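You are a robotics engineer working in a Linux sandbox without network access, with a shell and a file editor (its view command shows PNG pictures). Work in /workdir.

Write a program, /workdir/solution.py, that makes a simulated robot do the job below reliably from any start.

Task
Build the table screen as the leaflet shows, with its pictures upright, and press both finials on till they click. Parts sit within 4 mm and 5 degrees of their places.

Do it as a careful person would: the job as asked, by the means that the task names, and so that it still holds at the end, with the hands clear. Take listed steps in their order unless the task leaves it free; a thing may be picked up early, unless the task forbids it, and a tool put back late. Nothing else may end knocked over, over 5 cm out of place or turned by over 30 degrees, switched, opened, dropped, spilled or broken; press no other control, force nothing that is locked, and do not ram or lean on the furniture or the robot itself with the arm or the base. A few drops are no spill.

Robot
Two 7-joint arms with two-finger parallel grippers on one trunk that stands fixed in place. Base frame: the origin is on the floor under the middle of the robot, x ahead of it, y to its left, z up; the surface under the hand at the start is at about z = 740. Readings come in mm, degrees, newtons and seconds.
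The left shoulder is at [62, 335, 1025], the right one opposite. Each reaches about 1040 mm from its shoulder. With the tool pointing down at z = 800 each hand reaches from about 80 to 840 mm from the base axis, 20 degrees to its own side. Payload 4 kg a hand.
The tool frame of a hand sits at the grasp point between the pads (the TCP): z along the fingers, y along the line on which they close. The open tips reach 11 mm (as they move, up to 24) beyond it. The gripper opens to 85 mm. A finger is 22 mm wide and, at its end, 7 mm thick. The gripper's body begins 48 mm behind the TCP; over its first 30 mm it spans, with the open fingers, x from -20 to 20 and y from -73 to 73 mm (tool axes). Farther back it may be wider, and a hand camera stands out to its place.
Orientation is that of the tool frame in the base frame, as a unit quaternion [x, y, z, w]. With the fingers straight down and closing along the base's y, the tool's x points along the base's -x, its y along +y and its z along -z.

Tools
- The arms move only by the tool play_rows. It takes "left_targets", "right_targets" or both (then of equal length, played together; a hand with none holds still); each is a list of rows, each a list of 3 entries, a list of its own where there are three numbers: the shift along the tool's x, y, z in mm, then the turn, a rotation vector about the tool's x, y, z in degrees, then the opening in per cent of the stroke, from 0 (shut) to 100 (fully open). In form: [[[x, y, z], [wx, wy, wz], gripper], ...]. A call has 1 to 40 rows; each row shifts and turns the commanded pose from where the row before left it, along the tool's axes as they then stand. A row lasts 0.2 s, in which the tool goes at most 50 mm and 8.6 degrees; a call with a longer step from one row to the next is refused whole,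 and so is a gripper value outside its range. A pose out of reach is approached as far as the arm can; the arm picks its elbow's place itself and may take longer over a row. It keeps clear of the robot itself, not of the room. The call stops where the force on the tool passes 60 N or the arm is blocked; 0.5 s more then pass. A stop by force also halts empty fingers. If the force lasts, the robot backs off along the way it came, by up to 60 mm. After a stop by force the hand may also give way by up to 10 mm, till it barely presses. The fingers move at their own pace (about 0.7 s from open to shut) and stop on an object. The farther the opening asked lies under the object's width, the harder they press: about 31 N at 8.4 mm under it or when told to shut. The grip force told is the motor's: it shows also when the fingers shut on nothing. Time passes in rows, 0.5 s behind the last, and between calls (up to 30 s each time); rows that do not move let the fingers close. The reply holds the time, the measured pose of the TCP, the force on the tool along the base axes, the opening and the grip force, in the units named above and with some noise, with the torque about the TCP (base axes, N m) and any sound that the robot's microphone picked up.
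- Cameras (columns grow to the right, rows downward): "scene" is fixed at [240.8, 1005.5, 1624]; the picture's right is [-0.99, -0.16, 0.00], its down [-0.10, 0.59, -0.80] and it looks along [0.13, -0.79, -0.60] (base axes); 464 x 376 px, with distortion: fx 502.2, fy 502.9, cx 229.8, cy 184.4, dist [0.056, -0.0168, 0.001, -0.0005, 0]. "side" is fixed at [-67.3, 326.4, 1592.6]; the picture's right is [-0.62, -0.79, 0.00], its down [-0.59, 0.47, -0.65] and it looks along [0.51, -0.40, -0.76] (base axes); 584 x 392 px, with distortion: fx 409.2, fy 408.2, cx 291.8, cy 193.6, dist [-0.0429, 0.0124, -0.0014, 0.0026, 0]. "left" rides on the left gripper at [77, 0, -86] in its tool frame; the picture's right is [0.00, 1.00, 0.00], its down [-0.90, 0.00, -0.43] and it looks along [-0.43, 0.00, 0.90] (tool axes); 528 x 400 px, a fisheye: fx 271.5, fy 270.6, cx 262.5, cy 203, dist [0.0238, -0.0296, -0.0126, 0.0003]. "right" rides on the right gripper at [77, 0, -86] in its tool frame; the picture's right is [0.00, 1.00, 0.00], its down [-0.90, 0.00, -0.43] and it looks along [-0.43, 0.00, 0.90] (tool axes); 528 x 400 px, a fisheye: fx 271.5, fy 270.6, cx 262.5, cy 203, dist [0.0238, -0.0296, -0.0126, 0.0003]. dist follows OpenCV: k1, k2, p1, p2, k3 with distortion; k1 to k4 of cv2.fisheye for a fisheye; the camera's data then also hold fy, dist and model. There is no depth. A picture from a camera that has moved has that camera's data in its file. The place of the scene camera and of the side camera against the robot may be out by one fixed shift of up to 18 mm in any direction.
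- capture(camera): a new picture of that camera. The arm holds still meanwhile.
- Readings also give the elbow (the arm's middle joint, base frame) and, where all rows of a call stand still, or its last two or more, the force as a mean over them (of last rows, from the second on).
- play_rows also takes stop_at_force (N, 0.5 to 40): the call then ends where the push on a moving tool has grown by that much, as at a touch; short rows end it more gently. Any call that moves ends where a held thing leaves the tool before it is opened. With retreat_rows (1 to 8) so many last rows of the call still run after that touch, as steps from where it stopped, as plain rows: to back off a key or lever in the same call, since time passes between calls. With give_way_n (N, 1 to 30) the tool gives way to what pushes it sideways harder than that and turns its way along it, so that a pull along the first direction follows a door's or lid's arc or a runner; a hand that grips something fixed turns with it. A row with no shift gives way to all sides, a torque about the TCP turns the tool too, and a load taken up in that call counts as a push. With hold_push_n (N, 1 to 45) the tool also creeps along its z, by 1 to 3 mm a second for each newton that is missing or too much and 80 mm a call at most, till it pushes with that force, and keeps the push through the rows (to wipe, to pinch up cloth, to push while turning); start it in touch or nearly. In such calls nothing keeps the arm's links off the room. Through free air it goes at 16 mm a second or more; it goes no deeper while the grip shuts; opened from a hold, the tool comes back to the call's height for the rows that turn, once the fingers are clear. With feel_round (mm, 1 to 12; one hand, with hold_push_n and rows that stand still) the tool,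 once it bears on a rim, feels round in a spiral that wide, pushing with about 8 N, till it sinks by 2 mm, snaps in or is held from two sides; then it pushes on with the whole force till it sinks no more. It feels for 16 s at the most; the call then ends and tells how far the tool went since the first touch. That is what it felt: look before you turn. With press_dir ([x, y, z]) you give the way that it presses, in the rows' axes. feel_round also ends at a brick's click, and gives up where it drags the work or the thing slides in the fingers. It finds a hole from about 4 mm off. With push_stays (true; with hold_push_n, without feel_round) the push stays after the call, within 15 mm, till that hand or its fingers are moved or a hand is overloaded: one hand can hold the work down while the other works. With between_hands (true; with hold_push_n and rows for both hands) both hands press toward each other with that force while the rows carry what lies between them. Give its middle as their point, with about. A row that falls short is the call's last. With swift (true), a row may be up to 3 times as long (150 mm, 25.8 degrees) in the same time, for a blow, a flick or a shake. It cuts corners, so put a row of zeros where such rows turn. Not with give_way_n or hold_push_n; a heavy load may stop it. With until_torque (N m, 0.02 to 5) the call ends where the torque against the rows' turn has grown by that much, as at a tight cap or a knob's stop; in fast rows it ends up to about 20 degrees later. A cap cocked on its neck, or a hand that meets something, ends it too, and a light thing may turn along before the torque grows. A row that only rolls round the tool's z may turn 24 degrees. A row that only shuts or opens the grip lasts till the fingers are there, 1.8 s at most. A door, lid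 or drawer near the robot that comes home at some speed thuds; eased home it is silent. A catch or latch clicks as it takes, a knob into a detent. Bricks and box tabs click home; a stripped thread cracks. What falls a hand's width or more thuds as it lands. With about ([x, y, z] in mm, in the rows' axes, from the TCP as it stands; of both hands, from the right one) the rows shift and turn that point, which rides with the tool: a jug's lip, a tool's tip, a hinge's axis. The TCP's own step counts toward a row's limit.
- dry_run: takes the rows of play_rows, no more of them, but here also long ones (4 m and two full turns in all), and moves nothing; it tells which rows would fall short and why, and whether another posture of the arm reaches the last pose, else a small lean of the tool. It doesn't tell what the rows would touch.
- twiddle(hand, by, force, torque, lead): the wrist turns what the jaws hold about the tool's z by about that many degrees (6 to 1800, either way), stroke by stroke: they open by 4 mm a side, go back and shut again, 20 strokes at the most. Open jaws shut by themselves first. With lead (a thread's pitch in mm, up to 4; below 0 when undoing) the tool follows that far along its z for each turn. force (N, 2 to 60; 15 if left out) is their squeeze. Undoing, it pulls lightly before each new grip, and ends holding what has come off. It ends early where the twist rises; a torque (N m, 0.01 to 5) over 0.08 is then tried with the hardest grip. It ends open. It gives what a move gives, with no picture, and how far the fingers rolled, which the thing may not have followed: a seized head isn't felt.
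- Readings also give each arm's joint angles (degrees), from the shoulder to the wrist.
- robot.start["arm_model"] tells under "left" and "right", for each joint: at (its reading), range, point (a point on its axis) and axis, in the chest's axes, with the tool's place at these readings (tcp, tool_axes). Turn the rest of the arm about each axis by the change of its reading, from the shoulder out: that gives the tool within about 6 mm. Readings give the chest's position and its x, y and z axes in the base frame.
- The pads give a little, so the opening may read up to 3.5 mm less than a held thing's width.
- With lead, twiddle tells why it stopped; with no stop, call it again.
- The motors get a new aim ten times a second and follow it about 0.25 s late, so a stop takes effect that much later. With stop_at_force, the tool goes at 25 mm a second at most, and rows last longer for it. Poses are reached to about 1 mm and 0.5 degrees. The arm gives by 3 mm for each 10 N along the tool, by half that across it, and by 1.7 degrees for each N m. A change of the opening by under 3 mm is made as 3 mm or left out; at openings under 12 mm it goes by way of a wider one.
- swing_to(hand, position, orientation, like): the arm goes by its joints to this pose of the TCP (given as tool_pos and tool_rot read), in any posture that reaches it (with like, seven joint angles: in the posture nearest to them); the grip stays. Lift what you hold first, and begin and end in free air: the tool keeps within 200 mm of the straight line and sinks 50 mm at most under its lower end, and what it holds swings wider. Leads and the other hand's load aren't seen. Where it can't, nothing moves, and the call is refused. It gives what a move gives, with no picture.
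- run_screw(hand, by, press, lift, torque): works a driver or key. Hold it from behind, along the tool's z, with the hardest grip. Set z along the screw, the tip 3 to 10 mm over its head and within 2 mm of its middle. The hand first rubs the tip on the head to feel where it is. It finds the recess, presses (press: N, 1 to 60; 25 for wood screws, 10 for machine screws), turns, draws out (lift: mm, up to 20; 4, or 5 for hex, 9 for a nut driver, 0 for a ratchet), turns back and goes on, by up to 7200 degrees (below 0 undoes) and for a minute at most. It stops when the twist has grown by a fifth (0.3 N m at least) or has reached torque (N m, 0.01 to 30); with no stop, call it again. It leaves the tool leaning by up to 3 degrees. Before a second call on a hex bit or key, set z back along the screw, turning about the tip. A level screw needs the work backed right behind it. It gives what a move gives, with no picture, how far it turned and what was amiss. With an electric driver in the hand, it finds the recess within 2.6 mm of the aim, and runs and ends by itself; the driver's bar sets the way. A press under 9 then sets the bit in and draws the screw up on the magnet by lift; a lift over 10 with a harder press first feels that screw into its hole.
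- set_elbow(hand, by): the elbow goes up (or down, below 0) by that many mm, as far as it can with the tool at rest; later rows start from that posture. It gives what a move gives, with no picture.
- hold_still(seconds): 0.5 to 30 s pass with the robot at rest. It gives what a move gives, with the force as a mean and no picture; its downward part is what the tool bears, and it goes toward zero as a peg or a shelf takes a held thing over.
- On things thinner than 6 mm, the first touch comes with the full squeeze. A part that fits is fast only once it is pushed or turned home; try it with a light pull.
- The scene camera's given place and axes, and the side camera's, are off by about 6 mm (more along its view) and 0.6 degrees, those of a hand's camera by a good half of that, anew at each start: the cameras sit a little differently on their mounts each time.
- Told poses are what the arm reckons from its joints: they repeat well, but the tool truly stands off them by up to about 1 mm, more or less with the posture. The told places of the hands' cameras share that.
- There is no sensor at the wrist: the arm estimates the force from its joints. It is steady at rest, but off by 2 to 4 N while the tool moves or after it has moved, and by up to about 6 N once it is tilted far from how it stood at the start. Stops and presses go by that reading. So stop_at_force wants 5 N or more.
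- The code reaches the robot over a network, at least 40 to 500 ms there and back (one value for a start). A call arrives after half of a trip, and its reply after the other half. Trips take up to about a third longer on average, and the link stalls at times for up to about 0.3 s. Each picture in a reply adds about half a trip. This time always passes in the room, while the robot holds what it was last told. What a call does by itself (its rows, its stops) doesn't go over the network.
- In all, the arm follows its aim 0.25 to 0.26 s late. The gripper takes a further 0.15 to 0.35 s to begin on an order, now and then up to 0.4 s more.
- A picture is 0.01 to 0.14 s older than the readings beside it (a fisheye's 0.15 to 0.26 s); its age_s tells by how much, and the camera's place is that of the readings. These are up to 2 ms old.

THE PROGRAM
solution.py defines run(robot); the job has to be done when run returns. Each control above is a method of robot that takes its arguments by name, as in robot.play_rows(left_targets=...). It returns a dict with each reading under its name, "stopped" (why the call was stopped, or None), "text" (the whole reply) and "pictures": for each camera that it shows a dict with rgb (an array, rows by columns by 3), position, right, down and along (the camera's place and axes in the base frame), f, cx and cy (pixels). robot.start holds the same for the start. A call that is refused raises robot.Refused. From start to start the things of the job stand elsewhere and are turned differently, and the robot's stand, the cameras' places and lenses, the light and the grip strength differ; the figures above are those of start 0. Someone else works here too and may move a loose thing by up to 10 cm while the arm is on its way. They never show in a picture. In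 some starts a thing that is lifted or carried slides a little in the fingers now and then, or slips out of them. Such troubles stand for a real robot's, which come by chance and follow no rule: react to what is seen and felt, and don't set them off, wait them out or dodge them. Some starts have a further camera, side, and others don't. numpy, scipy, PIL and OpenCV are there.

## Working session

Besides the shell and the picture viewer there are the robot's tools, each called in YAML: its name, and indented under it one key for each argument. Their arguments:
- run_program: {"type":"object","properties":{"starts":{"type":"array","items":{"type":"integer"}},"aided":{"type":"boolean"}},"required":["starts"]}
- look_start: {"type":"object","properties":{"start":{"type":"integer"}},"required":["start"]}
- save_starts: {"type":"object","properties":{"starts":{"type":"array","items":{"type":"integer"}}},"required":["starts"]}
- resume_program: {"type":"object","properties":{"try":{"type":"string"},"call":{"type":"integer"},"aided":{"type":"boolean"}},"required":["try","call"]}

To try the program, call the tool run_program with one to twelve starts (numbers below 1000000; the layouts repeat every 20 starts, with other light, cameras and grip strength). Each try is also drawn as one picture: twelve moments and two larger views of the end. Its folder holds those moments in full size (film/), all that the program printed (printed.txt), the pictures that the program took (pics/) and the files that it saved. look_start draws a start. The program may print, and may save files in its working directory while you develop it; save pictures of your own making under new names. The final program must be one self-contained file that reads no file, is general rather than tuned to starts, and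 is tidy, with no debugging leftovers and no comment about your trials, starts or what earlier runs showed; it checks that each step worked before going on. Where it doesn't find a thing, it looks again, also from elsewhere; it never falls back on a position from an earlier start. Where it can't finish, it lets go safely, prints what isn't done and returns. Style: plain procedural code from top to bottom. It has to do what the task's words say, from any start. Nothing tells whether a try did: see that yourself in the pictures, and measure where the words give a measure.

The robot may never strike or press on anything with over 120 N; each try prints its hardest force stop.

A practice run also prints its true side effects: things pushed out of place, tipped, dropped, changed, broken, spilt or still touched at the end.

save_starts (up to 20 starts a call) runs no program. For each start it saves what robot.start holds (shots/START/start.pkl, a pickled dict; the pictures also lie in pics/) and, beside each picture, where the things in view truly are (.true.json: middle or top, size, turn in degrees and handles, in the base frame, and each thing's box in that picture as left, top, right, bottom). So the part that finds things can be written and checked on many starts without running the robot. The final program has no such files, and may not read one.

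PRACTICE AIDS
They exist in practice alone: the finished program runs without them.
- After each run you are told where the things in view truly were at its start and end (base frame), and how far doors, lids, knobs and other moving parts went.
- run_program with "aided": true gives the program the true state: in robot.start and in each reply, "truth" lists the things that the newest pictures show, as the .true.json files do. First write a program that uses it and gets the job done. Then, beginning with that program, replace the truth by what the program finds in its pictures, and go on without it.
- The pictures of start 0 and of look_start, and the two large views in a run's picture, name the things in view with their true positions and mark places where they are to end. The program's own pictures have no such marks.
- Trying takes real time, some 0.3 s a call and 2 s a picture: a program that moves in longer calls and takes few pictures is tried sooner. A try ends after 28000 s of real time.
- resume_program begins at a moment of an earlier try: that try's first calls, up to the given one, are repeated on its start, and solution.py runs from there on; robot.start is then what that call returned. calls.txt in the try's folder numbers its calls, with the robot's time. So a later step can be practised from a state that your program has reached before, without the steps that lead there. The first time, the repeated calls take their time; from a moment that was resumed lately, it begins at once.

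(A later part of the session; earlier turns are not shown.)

```bash
cd /workdir; python3 - <<'E'
import sys; sys.path.insert(0,'tools')
from dbg import *
m=module()
for d in ('009_start8','010_start17'):
    L=pickle.load(open(f'runs/{d}/log.pkl','rb'))
    m.set_up_arms(L[0][2])
    for n,k,o in L:
        print(n,{a:np.round(b,1) for a,b in k.items() if a in('like','position')}, o['right_joint angles'],o['right_elbow'],o['right_tool_pos'])
    print(m.forward('right',np.array(o['right_joint angles']))[1])
for s in range(20):
    st=pickle.load(open(f'shots/{s}/start.pkl','rb')); print(s,st['right_elbow'],st['left_elbow'],st['right_tool_pos'],st['left_tool_pos'],st['chest position'])
E
ls runs/009_start8/film; python3 tools/mont.py runs/009_start8/pics/000_{scene,right,left}.png runs/010_start17/pics/000_{scene,right,left}.png $(ls runs/009_start8/film/* | tail -3) -c 3 -s 1
```

```text
start {} [-15.1, 31.1, -52.6, 80.5, 24.6, 80.2, 142.3] [263.9, -393.2, 1387.9] [506.2, -198.6, 1027.8]
play_rows {} [-15.1, 31.1, -52.6, 80.5, 24.7, 80.2, 142.3] [263.9, -393.2, 1387.9] [506.1, -198.6, 1027.8]
play_rows {} [-14.6, 29.9, -53.1, 75.9, 23.6, 85.4, 143.5] [257.1, -390.0, 1392.1] [506.1, -197.9, 1060.1]
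swing_to {'position': array([ 470.,  430., 1060.]), 'like': array([-57.8,  32.8, -75. ,  83.9,  31.6,  87.1, 163.7])} [-14.6, 30.0, -53.1, 75.9, 23.6, 85.4, 143.5] [257.1, -390.0, 1392.1] [506.2, -198.0, 1059.8]
swing_to {'position': array([ 470., -430., 1060.]), 'like': array([-57.8,  32.8, -75. ,  83.9,  31.6,  87.1, 163.7])} [-25.1, 29.2, -55.0, 78.4, 23.5, 84.8, 151.9] [238.1, -422.0, 1395.0] [507.2, -266.7, 1057.0]
[[  60.   -329.9   896.4 ]
 [  57.72 -334.78 1024.8 ]
 [ 147.93 -384.06 1208.44]
 [ 238.29 -422.34 1394.61]
 [ 417.78 -317.64 1376.63]
 [ 510.2  -267.02 1366.24]
 [ 508.67 -266.99 1198.75]]
start {} [-33.4, 21.0, -72.9, 89.9, 20.1, 84.0, 139.3] [176.0, -418.0, 1419.9] [409.1, -209.7, 1079.6]
play_rows {} [-33.4, 21.0, -72.9, 89.9, 20.1, 84.0, 139.3] [176.0, -418.0, 1419.9] [409.0, -209.8, 1079.6]
play_rows {} [-33.4, 21.0, -72.9, 89.9, 20.1, 84.0, 139.3] [176.0, -418.0, 1419.9] [409.0, -209.8, 1079.6]
swing_to {'position': array([ 470.,  430., 1060.]), 'like': array([-57.8,  32.8, -75. ,  83.9,  31.6,  87.1, 163.7])} [-33.4, 21.0, -72.9, 89.9, 20.1, 84.0, 139.3] [176.0, -418.0, 1419.9] [409.1, -209.6, 1079.5]
swing_to {'position': array([ 470., -430., 1060.]), 'like': array([-57.9,  32.7, -75. ,  84. ,  31.5,  87.1, 163.7])} [-47.4, 26.5, -71.0, 86.1, 25.0, 85.2, 156.4] [176.0, -471.0, 1404.1] [459.9, -338.6, 1070.8]
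[[  60.33 -329.98  896.5 ]
 [  56.34 -333.62 1024.9 ]
 [ 115.26 -407.06 1213.18]
 [ 176.77 -470.72 1404.16]
 [ 364.58 -381.42 1389.28]
 [ 461.04 -338.65 1380.32]
 [ 460.87 -338.38 1212.92]]
0 [198.0, -508.0, 1379.9] [287.0, 224.1, 1362.9] [443.9, -312.5, 1077.3] [541.4, 48.1, 1110.0] [0.0, 0.0, 1024.8]
1 [220.0, -494.0, 1378.0] [211.1, 286.9, 1415.0] [459.6, -289.7, 1079.3] [451.9, 84.8, 1097.4] [-0.0, -0.1, 1024.9]
2 [191.9, -518.8, 1377.0] [275.0, 320.1, 1386.1] [437.5, -322.4, 1075.9] [525.8, 137.5, 1021.7] [0.0, 0.0, 1024.8]
3 [203.0, -495.0, 1384.9] [153.0, 238.2, 1425.0] [452.3, -302.0, 1080.7] [376.3, 17.9, 1115.6] [0.0, -0.1, 1024.9]
4 [219.9, -483.0, 1382.7] [178.2, 318.1, 1429.0] [462.5, -286.4, 1036.8] [436.2, 144.2, 1074.3] [-0.1, -0.1, 1024.9]
5 [189.0, -240.1, 1415.0] [197.1, 302.1, 1421.9] [476.1, -365.2, 1077.7] [445.9, 109.9, 1113.6] [0.1, 0.1, 1024.7]
6 [312.8, -227.1, 1346.0] [209.9, 316.1, 1418.1] [561.6, -418.2, 1014.1] [444.8, 115.1, 1053.0] [0.1, 0.0, 1024.8]
7 [226.2, -458.0, 1390.0] [199.9, 308.0, 1421.0] [474.7, -264.9, 1083.8] [445.8, 111.9, 1107.7] [0.1, 0.1, 1024.9]
8 [263.9, -393.2, 1387.9] [265.0, 394.1, 1387.1] [506.2, -198.6, 1027.8] [505.3, 200.2, 1016.4] [0.0, 0.1, 1024.8]
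9 [322.0, -248.1, 1344.0] [224.0, 278.0, 1408.9] [559.2, -452.8, 1008.9] [453.7, 74.7, 1031.1] [-0.0, 0.0, 1024.9]
10 [185.1, -267.0, 1422.0] [298.9, 240.8, 1359.0] [450.0, -436.6, 1105.9] [541.8, 41.7, 1070.1] [-0.1, 0.0, 1024.7]
11 [208.0, -423.0, 1407.9] [189.0, 319.0, 1425.0] [474.3, -264.8, 1041.4] [440.8, 131.3, 1090.0] [-0.1, -0.0, 1024.8]
12 [183.0, -504.2, 1388.0] [296.1, 223.2, 1355.9] [438.2, -321.1, 1093.5] [542.5, 29.3, 1070.1] [0.0, 0.0, 1024.9]
13 [229.0, -509.9, 1366.0] [208.8, 344.0, 1418.0] [457.0, -293.9, 1045.4] [439.8, 134.5, 1063.3] [0.1, 0.0, 1024.9]
14 [226.0, -202.0, 1390.0] [192.9, 322.2, 1424.0] [501.3, -349.2, 1035.5] [440.7, 131.5, 1080.2] [-0.1, 0.1, 1024.9]
15 [205.0, -494.9, 1383.9] [200.2, 362.3, 1420.0] [452.3, -300.9, 1079.7] [432.1, 157.3, 1057.0] [0.1, -0.1, 1025.0]
16 [251.1, -219.9, 1382.9] [220.0, 278.9, 1411.1] [534.4, -344.9, 1014.3] [453.7, 75.6, 1047.3] [0.0, 0.0, 1025.0]
17 [176.0, -418.0, 1419.9] [205.9, 312.1, 1419.0] [409.1, -209.7, 1079.6] [445.2, 114.0, 1061.5] [0.2, 0.0, 1024.9]
18 [179.1, -226.0, 1415.2] [287.0, 254.9, 1371.0] [454.3, -359.6, 1033.0] [539.0, 69.3, 1095.8] [-0.2, 0.1, 1025.0]
19 [175.2, -278.9, 1427.0] [202.0, 247.0, 1412.0] [440.6, -445.5, 1105.1] [376.3, -0.1, 1013.8] [0.0, -0.1, 1024.8]
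00_0s.png
01_0s.png
02_0s.png
03_6s.png
04_6s.png
05_6s.png
06_6s.png
07_6s.png
08_6s.png
09_8s.png
10_8s.png
11_8s.png
```

View /workdir/v/a.png

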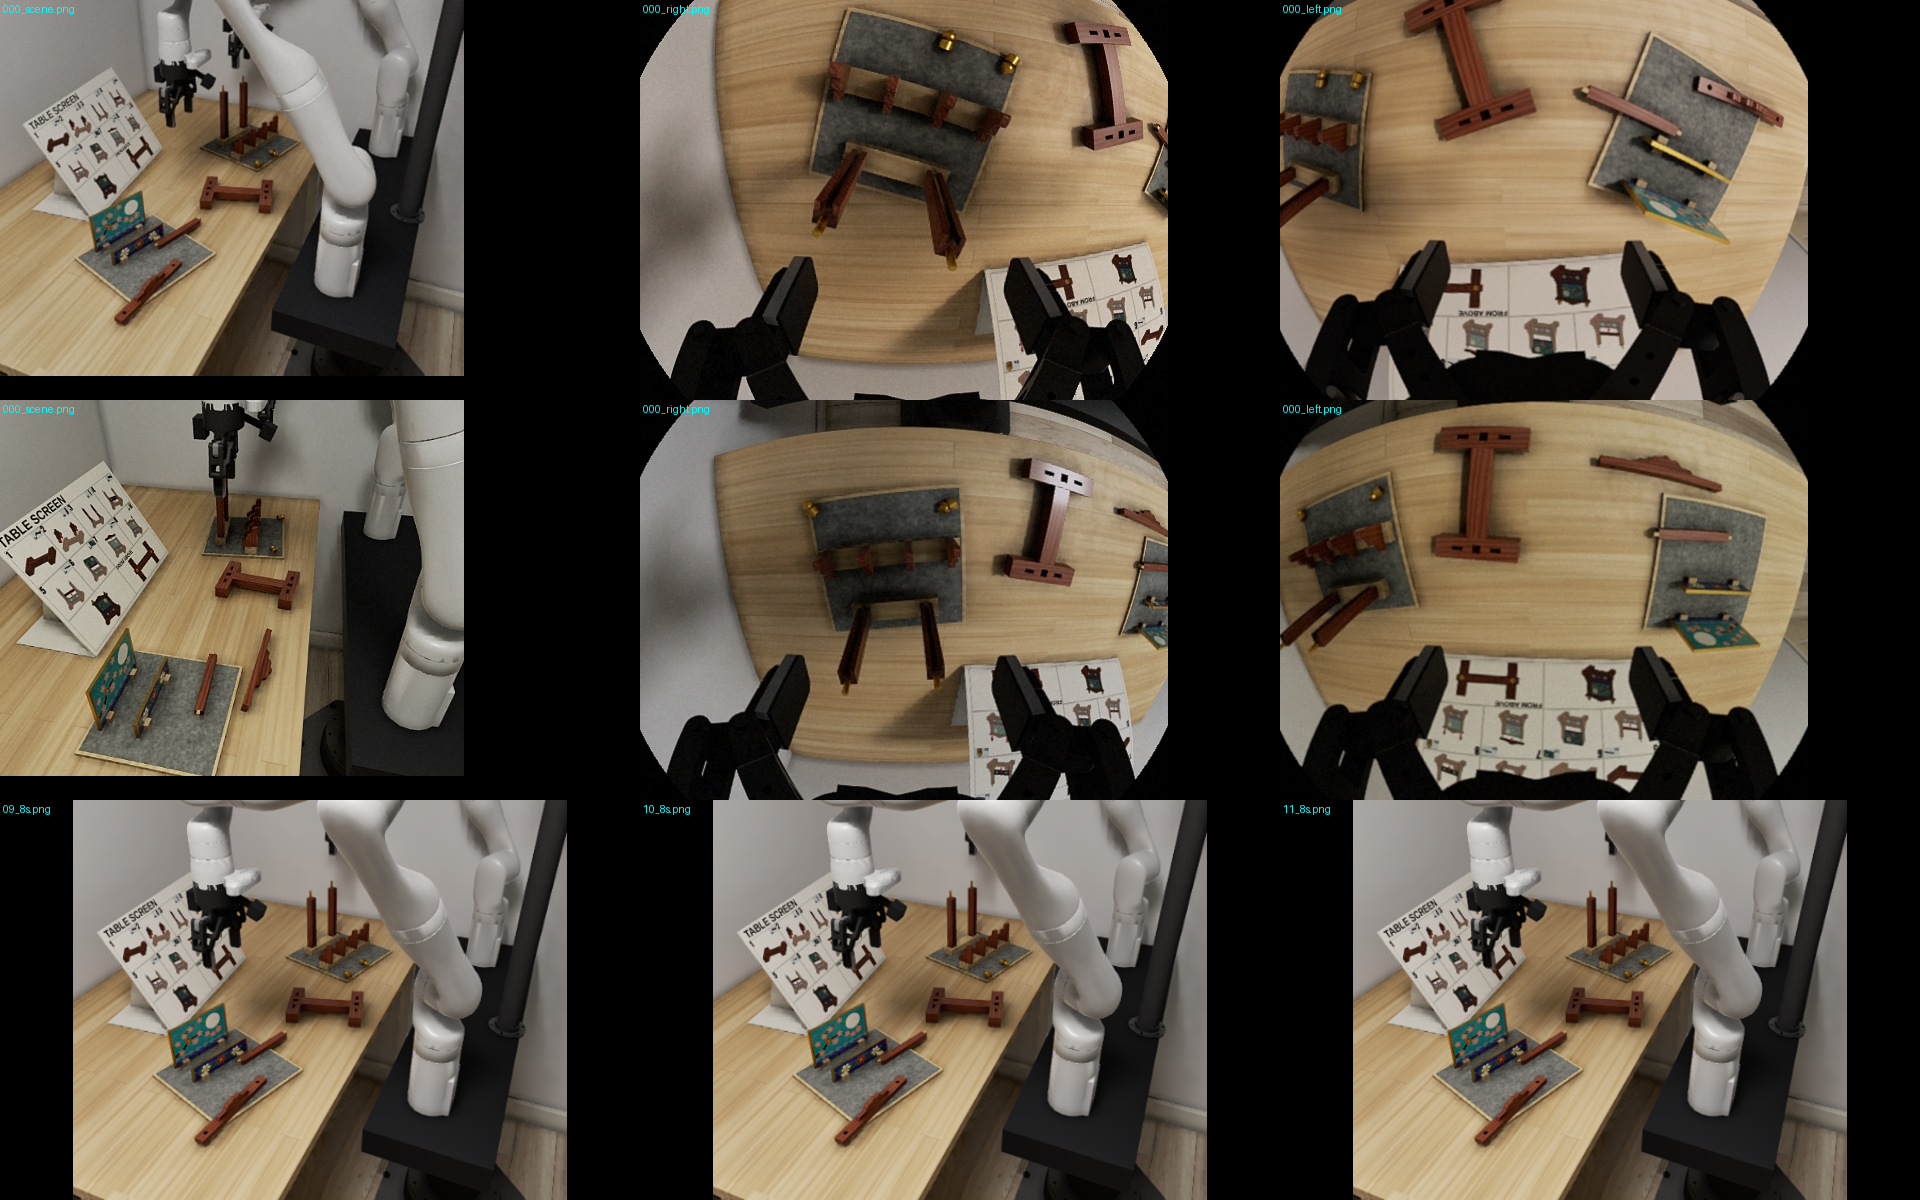

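```bash
cd /workdir; cat >> tools/dbg.py <<'E'
def rundir(s,lo=8,hi=12):
    return sorted(d for d in glob.glob(f'/workdir/runs/*_start{s}') if lo<=int(os.path.basename(d)[:3])<=hi)[-1]
def load_run(m,d):
    """views (with 'truth','call') of a recorded run"""
    L=pickle.load(open(d+'/log.pkl','rb')); st=L[0][2]; m.set_up_arms(st); V=[]
    files=sorted(f for f in glob.glob(d+'/pics/*.png') if not os.path.basename(f).startswith('000')); k=0
    first=[]
    for h in m.HANDS:
        a=m.arms[h]; v=m.make_view(st['pictures'][h],h,a['pose'],a['width']); v['reading']=a['pose']; v['call']=0; first.append(v)
    for i,(n,kw,o) in enumerate(L[1:],1):
        if not isinstance(o,dict): continue
        if n=='capture':
            h=kw['camera']; p=dict(o['pictures'][h]); p['rgb']=np.array(Image.open(files[k]).convert('RGB')); k+=1
            if h not in m.HANDS: continue
            a=m.arms[h]; v=m.make_view(p,h,a['pose'],a['width']); v['reading']=a['pose']; v['truth']=o.get('truth'); v['call']=i; V.append(v)
        elif 'left_tool_pos' in o: m.take_readings(o)
    return L,first,V
E
python3 - <<'E'
import sys; sys.path.insert(0,'/workdir/tools')
from dbg import *
m=module(); ims=[]
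for s in range(20):
    L,F,V=load_run(m,rundir(s)); 
    xs=np.arange(1100,150,-4.); ys=np.arange(800,-850,-4.); P=np.dstack([*np.meshgrid(xs,ys,indexing='ij'),np.full((len(xs),len(ys)),740.)])
    st=[]
    for v in F+V[:4]+V[7:11]:
        px=m.project(v,P.reshape(-1,3)).reshape(P.shape[:2]+(2,)); ok=m.in_picture(v,px)
        ok&=(m.cast(v['pose'][:3,3],m.unit(P.reshape(-1,3)-v['pose'][:3,3]),[v['gripper']])[2]<0).reshape(ok.shape)
        c=m.sample(v['rgb'],px); c[~ok]=np.nan; st.append(c)
    im=Image.fromarray(np.nan_to_num(np.nanmedian(st,0)).clip(0,255).astype(np.uint8)); d=ImageDraw.Draw(im)
    for y in(-500,-600,-700): d.line([((800-y)/4,0),((800-y)/4,30)],fill=(255,0,0))
    d.text((2,2),str(s),fill=(0,255,255)); ims.append(im)
pack(ims,width=1700)
E
```

```text
<stdin>:12: RuntimeWarning: All-NaN slice encountered
```

View /workdir/v/a.png

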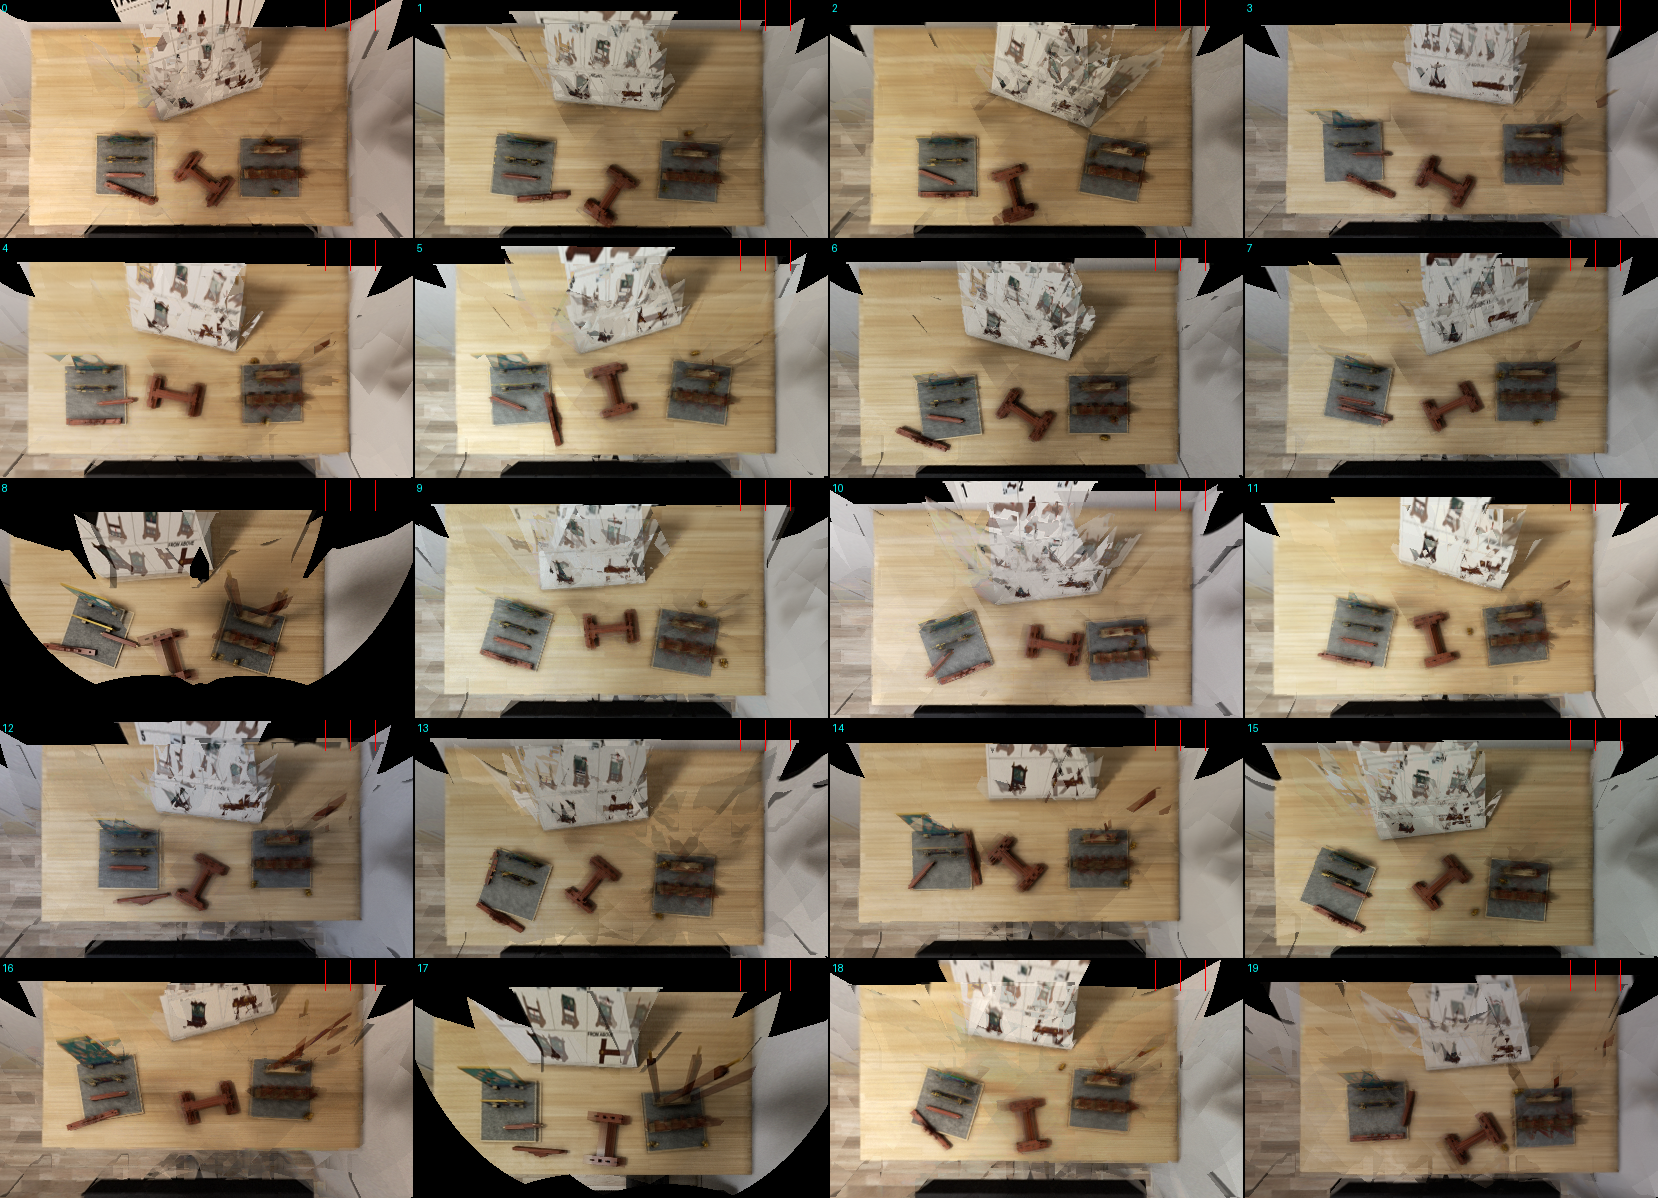

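```bash
cd /workdir; stat -c '%y %n' runs/0{08,09,10}*/printed.txt | sort | cut -c12-19,36-; python3 - <<'E'
import pickle
L=pickle.load(open('/workdir/runs/009_start12/log.pkl','rb'))
for t in L[0][2]['truth']: print(t)
print(L[0][2]['arm_model']['right']['range'])
print(L[3][2]['text'])
E
```

```text
07:08:03 runs/008_start0/printed.txt
07:08:09 runs/008_start3/printed.txt
07:10:22 runs/009_start8/printed.txt
07:10:55 runs/009_start2/printed.txt
07:10:59 runs/009_start6/printed.txt
07:11:02 runs/009_start5/printed.txt
07:11:09 runs/009_start9/printed.txt
07:11:21 runs/009_start11/printed.txt
07:11:23 runs/009_start1/printed.txt
07:11:25 runs/009_start13/printed.txt
07:11:26 runs/009_start4/printed.txt
07:11:51 runs/009_start12/printed.txt
07:11:51 runs/009_start10/printed.txt
07:11:56 runs/009_start7/printed.txt
07:12:55 runs/010_start17/printed.txt
07:14:08 runs/010_start14/printed.txt
07:14:09 runs/010_start19/printed.txt
07:14:17 runs/010_start16/printed.txt
07:14:19 runs/010_start15/printed.txt
07:14:19 runs/010_start18/printed.txt
{'name': 'screen base', 'centre': [454.0, 5.0, 756.0], 'size': [192.0, 124.0, 33.0], 'yaw': -30.0, 'tilt': 0, 'foot_top_z': [740.0, 773.0]}
{'name': 'carved brace', 'centre': [527.0, -227.0, 789.0], 'size': [10.0, 45.0, 77.0], 'yaw': -90.0, 'tilt': 0, 'foot_top_z': [751.0, 828.0]}
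{'name': 'carved brace', 'centre': [527.0, -289.0, 789.0], 'size': [10.0, 45.0, 77.0], 'yaw': -90.0, 'tilt': 0, 'foot_top_z': [751.0, 828.0]}
{'name': 'carved brace', 'centre': [527.0, -351.0, 789.0], 'size': [10.0, 45.0, 77.0], 'yaw': -90.0, 'tilt': 0, 'foot_top_z': [751.0, 828.0]}
{'name': 'carved brace', 'centre': [527.0, -413.0, 789.0], 'size': [10.0, 45.0, 77.0], 'yaw': -90.0, 'tilt': 0, 'foot_top_z': [751.0, 828.0]}
{'name': 'grooved post', 'centre': [615.0, -270.0, 851.0], 'size': [20.0, 20.0, 203.0], 'yaw': -180.0, 'tilt': 0, 'foot_top_z': [750.0, 953.0]}
{'name': 'grooved post', 'centre': [615.0, -370.0, 851.0], 'size': [20.0, 20.0, 203.0], 'yaw': -180.0, 'tilt': 0, 'foot_top_z': [750.0, 953.0]}
{'name': 'narrow panel', 'centre': [571.0, 288.0, 769.0], 'size': [152.0, 6.0, 40.0], 'yaw': -91.0, 'tilt': 0, 'foot_top_z': [749.0, 789.0]}
{'name': 'middle rail', 'centre': [511.0, 289.0, 756.0], 'size': [152.0, 17.0, 14.0], 'yaw': -91.0, 'tilt': 0, 'foot_top_z': [749.0, 763.0]}
{'name': 'plum blossom panel', 'centre': [641.0, 287.0, 801.0], 'size': [152.0, 6.0, 104.0], 'yaw': -91.0, 'tilt': 0, 'foot_top_z': [749.0, 853.0]}
{'name': 'top rail', 'centre': [382.0, 231.0, 751.0], 'size': [206.0, 22.0, 36.0], 'yaw': 97.0, 'tilt': 90, 'foot_top_z': [740.0, 762.0]}
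{'name': 'brass finial', 'centre': [444.0, -208.0, 758.0], 'size': [18.0, 18.0, 29.0], 'yaw': 165.0, 'tilt': 90, 'foot_top_z': [749.0, 767.0]}
{'name': 'brass finial', 'centre': [411.0, -426.0, 749.0], 'size': [18.0, 18.0, 29.0], 'yaw': 118.0, 'tilt': 88, 'foot_top_z': [737.0, 761.0]}
{'name': 'post board', 'centre': [545.0, -320.0, 755.0], 'size': [240.0, 240.0, 30.0], 'yaw': -90.0, 'tilt': 0, 'foot_top_z': [740.0, 770.0]}
{'name': 'screen leaflet', 'centre': [809.0, -40.0, 873.0], 'size': [420.0, 193.0, 265.0], 'yaw': -97.0, 'tilt': 0, 'foot_top_z': [740.0, 1005.0]}
{'name': 'panel board', 'centre': [546.0, 288.0, 751.0], 'size': [240.0, 240.0, 23.0], 'yaw': -91.0, 'tilt': 0, 'foot_top_z': [740.0, 763.0]}
[[-175.0, 175.0], [-126.0, 126.0], [-175.0, 175.0], [2.0, 145.0], [-175.0, 175.0], [-117.0, 117.0], [-175.0, 175.0]]
time_s: 7.1
left_tool_pos: [469.6, 430.3, 1059.8]
left_tool_rot: [0.0, 1.0, 0.0, -0.001]
left_ft_force: [-0.8, -0.6, -1.6]
left_moment: [0.24, -0.13, 0.24]
left_gripper_width: 85.3
left_grip_force: 0.0
left_joint angles: [-57.7, 32.5, -74.4, 83.9, 31.2, 87.0, 164.1]
left_elbow: [169.9, 522.0, 1383.1]
right_tool_pos: [438.1, -321.3, 1093.5]
right_tool_rot: [-0.001, 1.0, 0.0, 0.0]
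right_ft_force: [1.5, 0.1, -0.5]
right_moment: [-0.06, 0.19, -0.01]
right_gripper_width: 85.3
right_grip_force: 0.0
right_joint angles: [-51.7, 31.1, -87.8, 86.2, 31.2, 92.1, 145.6]
right_elbow: [181.9, -503.9, 1387.9]
chest position: [0.0, 0.0, 1024.9]
chest axes: [[1.0, 0.0, 0.0], [0.0, 1.0, 0.0], [0.0, 0.0, 1.0]]
```

```bash
cd /workdir; python3 - <<'E'
import sys; sys.path.insert(0,'/workdir/tools')
from dbg import *
m=module(); ims=[]
for s,k in((12,3),(12,7),(18,2),(10,10),(13,7),(19,1)):
    L,F,V=load_run(m,rundir(s)); v=V[k]
    P=np.dstack([*np.meshgrid(np.arange(330,700,10.),np.arange(-480,560,10.)),np.full((104,37),740.)]).reshape(-1,3)
    px=m.project(v,P); ok=m.in_picture(v,px)&(m.cast(v['pose'][:3,3],m.unit(P-v['pose'][:3,3]),[v['gripper']])[2]<0)
    ref=np.median(m.sample(v['looks'],px[ok][None])[0],0); print(s,ref)
    l=v['looks']-ref
    row=[v['rgb'],np.repeat(128+l[...,1:2]*25,3,2),np.repeat(128+l[...,2:3]*25,3,2)]
    ims.append(Image.fromarray(np.hstack([r[:300] for r in row]).clip(0,255).astype(np.uint8)).resize((950,180),Image.LANCZOS) if 0 else Image.fromarray(np.hstack([r[:270,30:500] for r in row]).clip(0,255).astype(np.uint8)))
pack(ims,width=1500)
E
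```

```text
12 [12.    0.15  1.34]
12 [11.81  0.17  1.31]
18 [12.49 -0.04  2.11]
10 [12.48  0.19  1.4 ]
13 [11.79  0.05  2.31]
19 [11.5   0.21  2.21]
```

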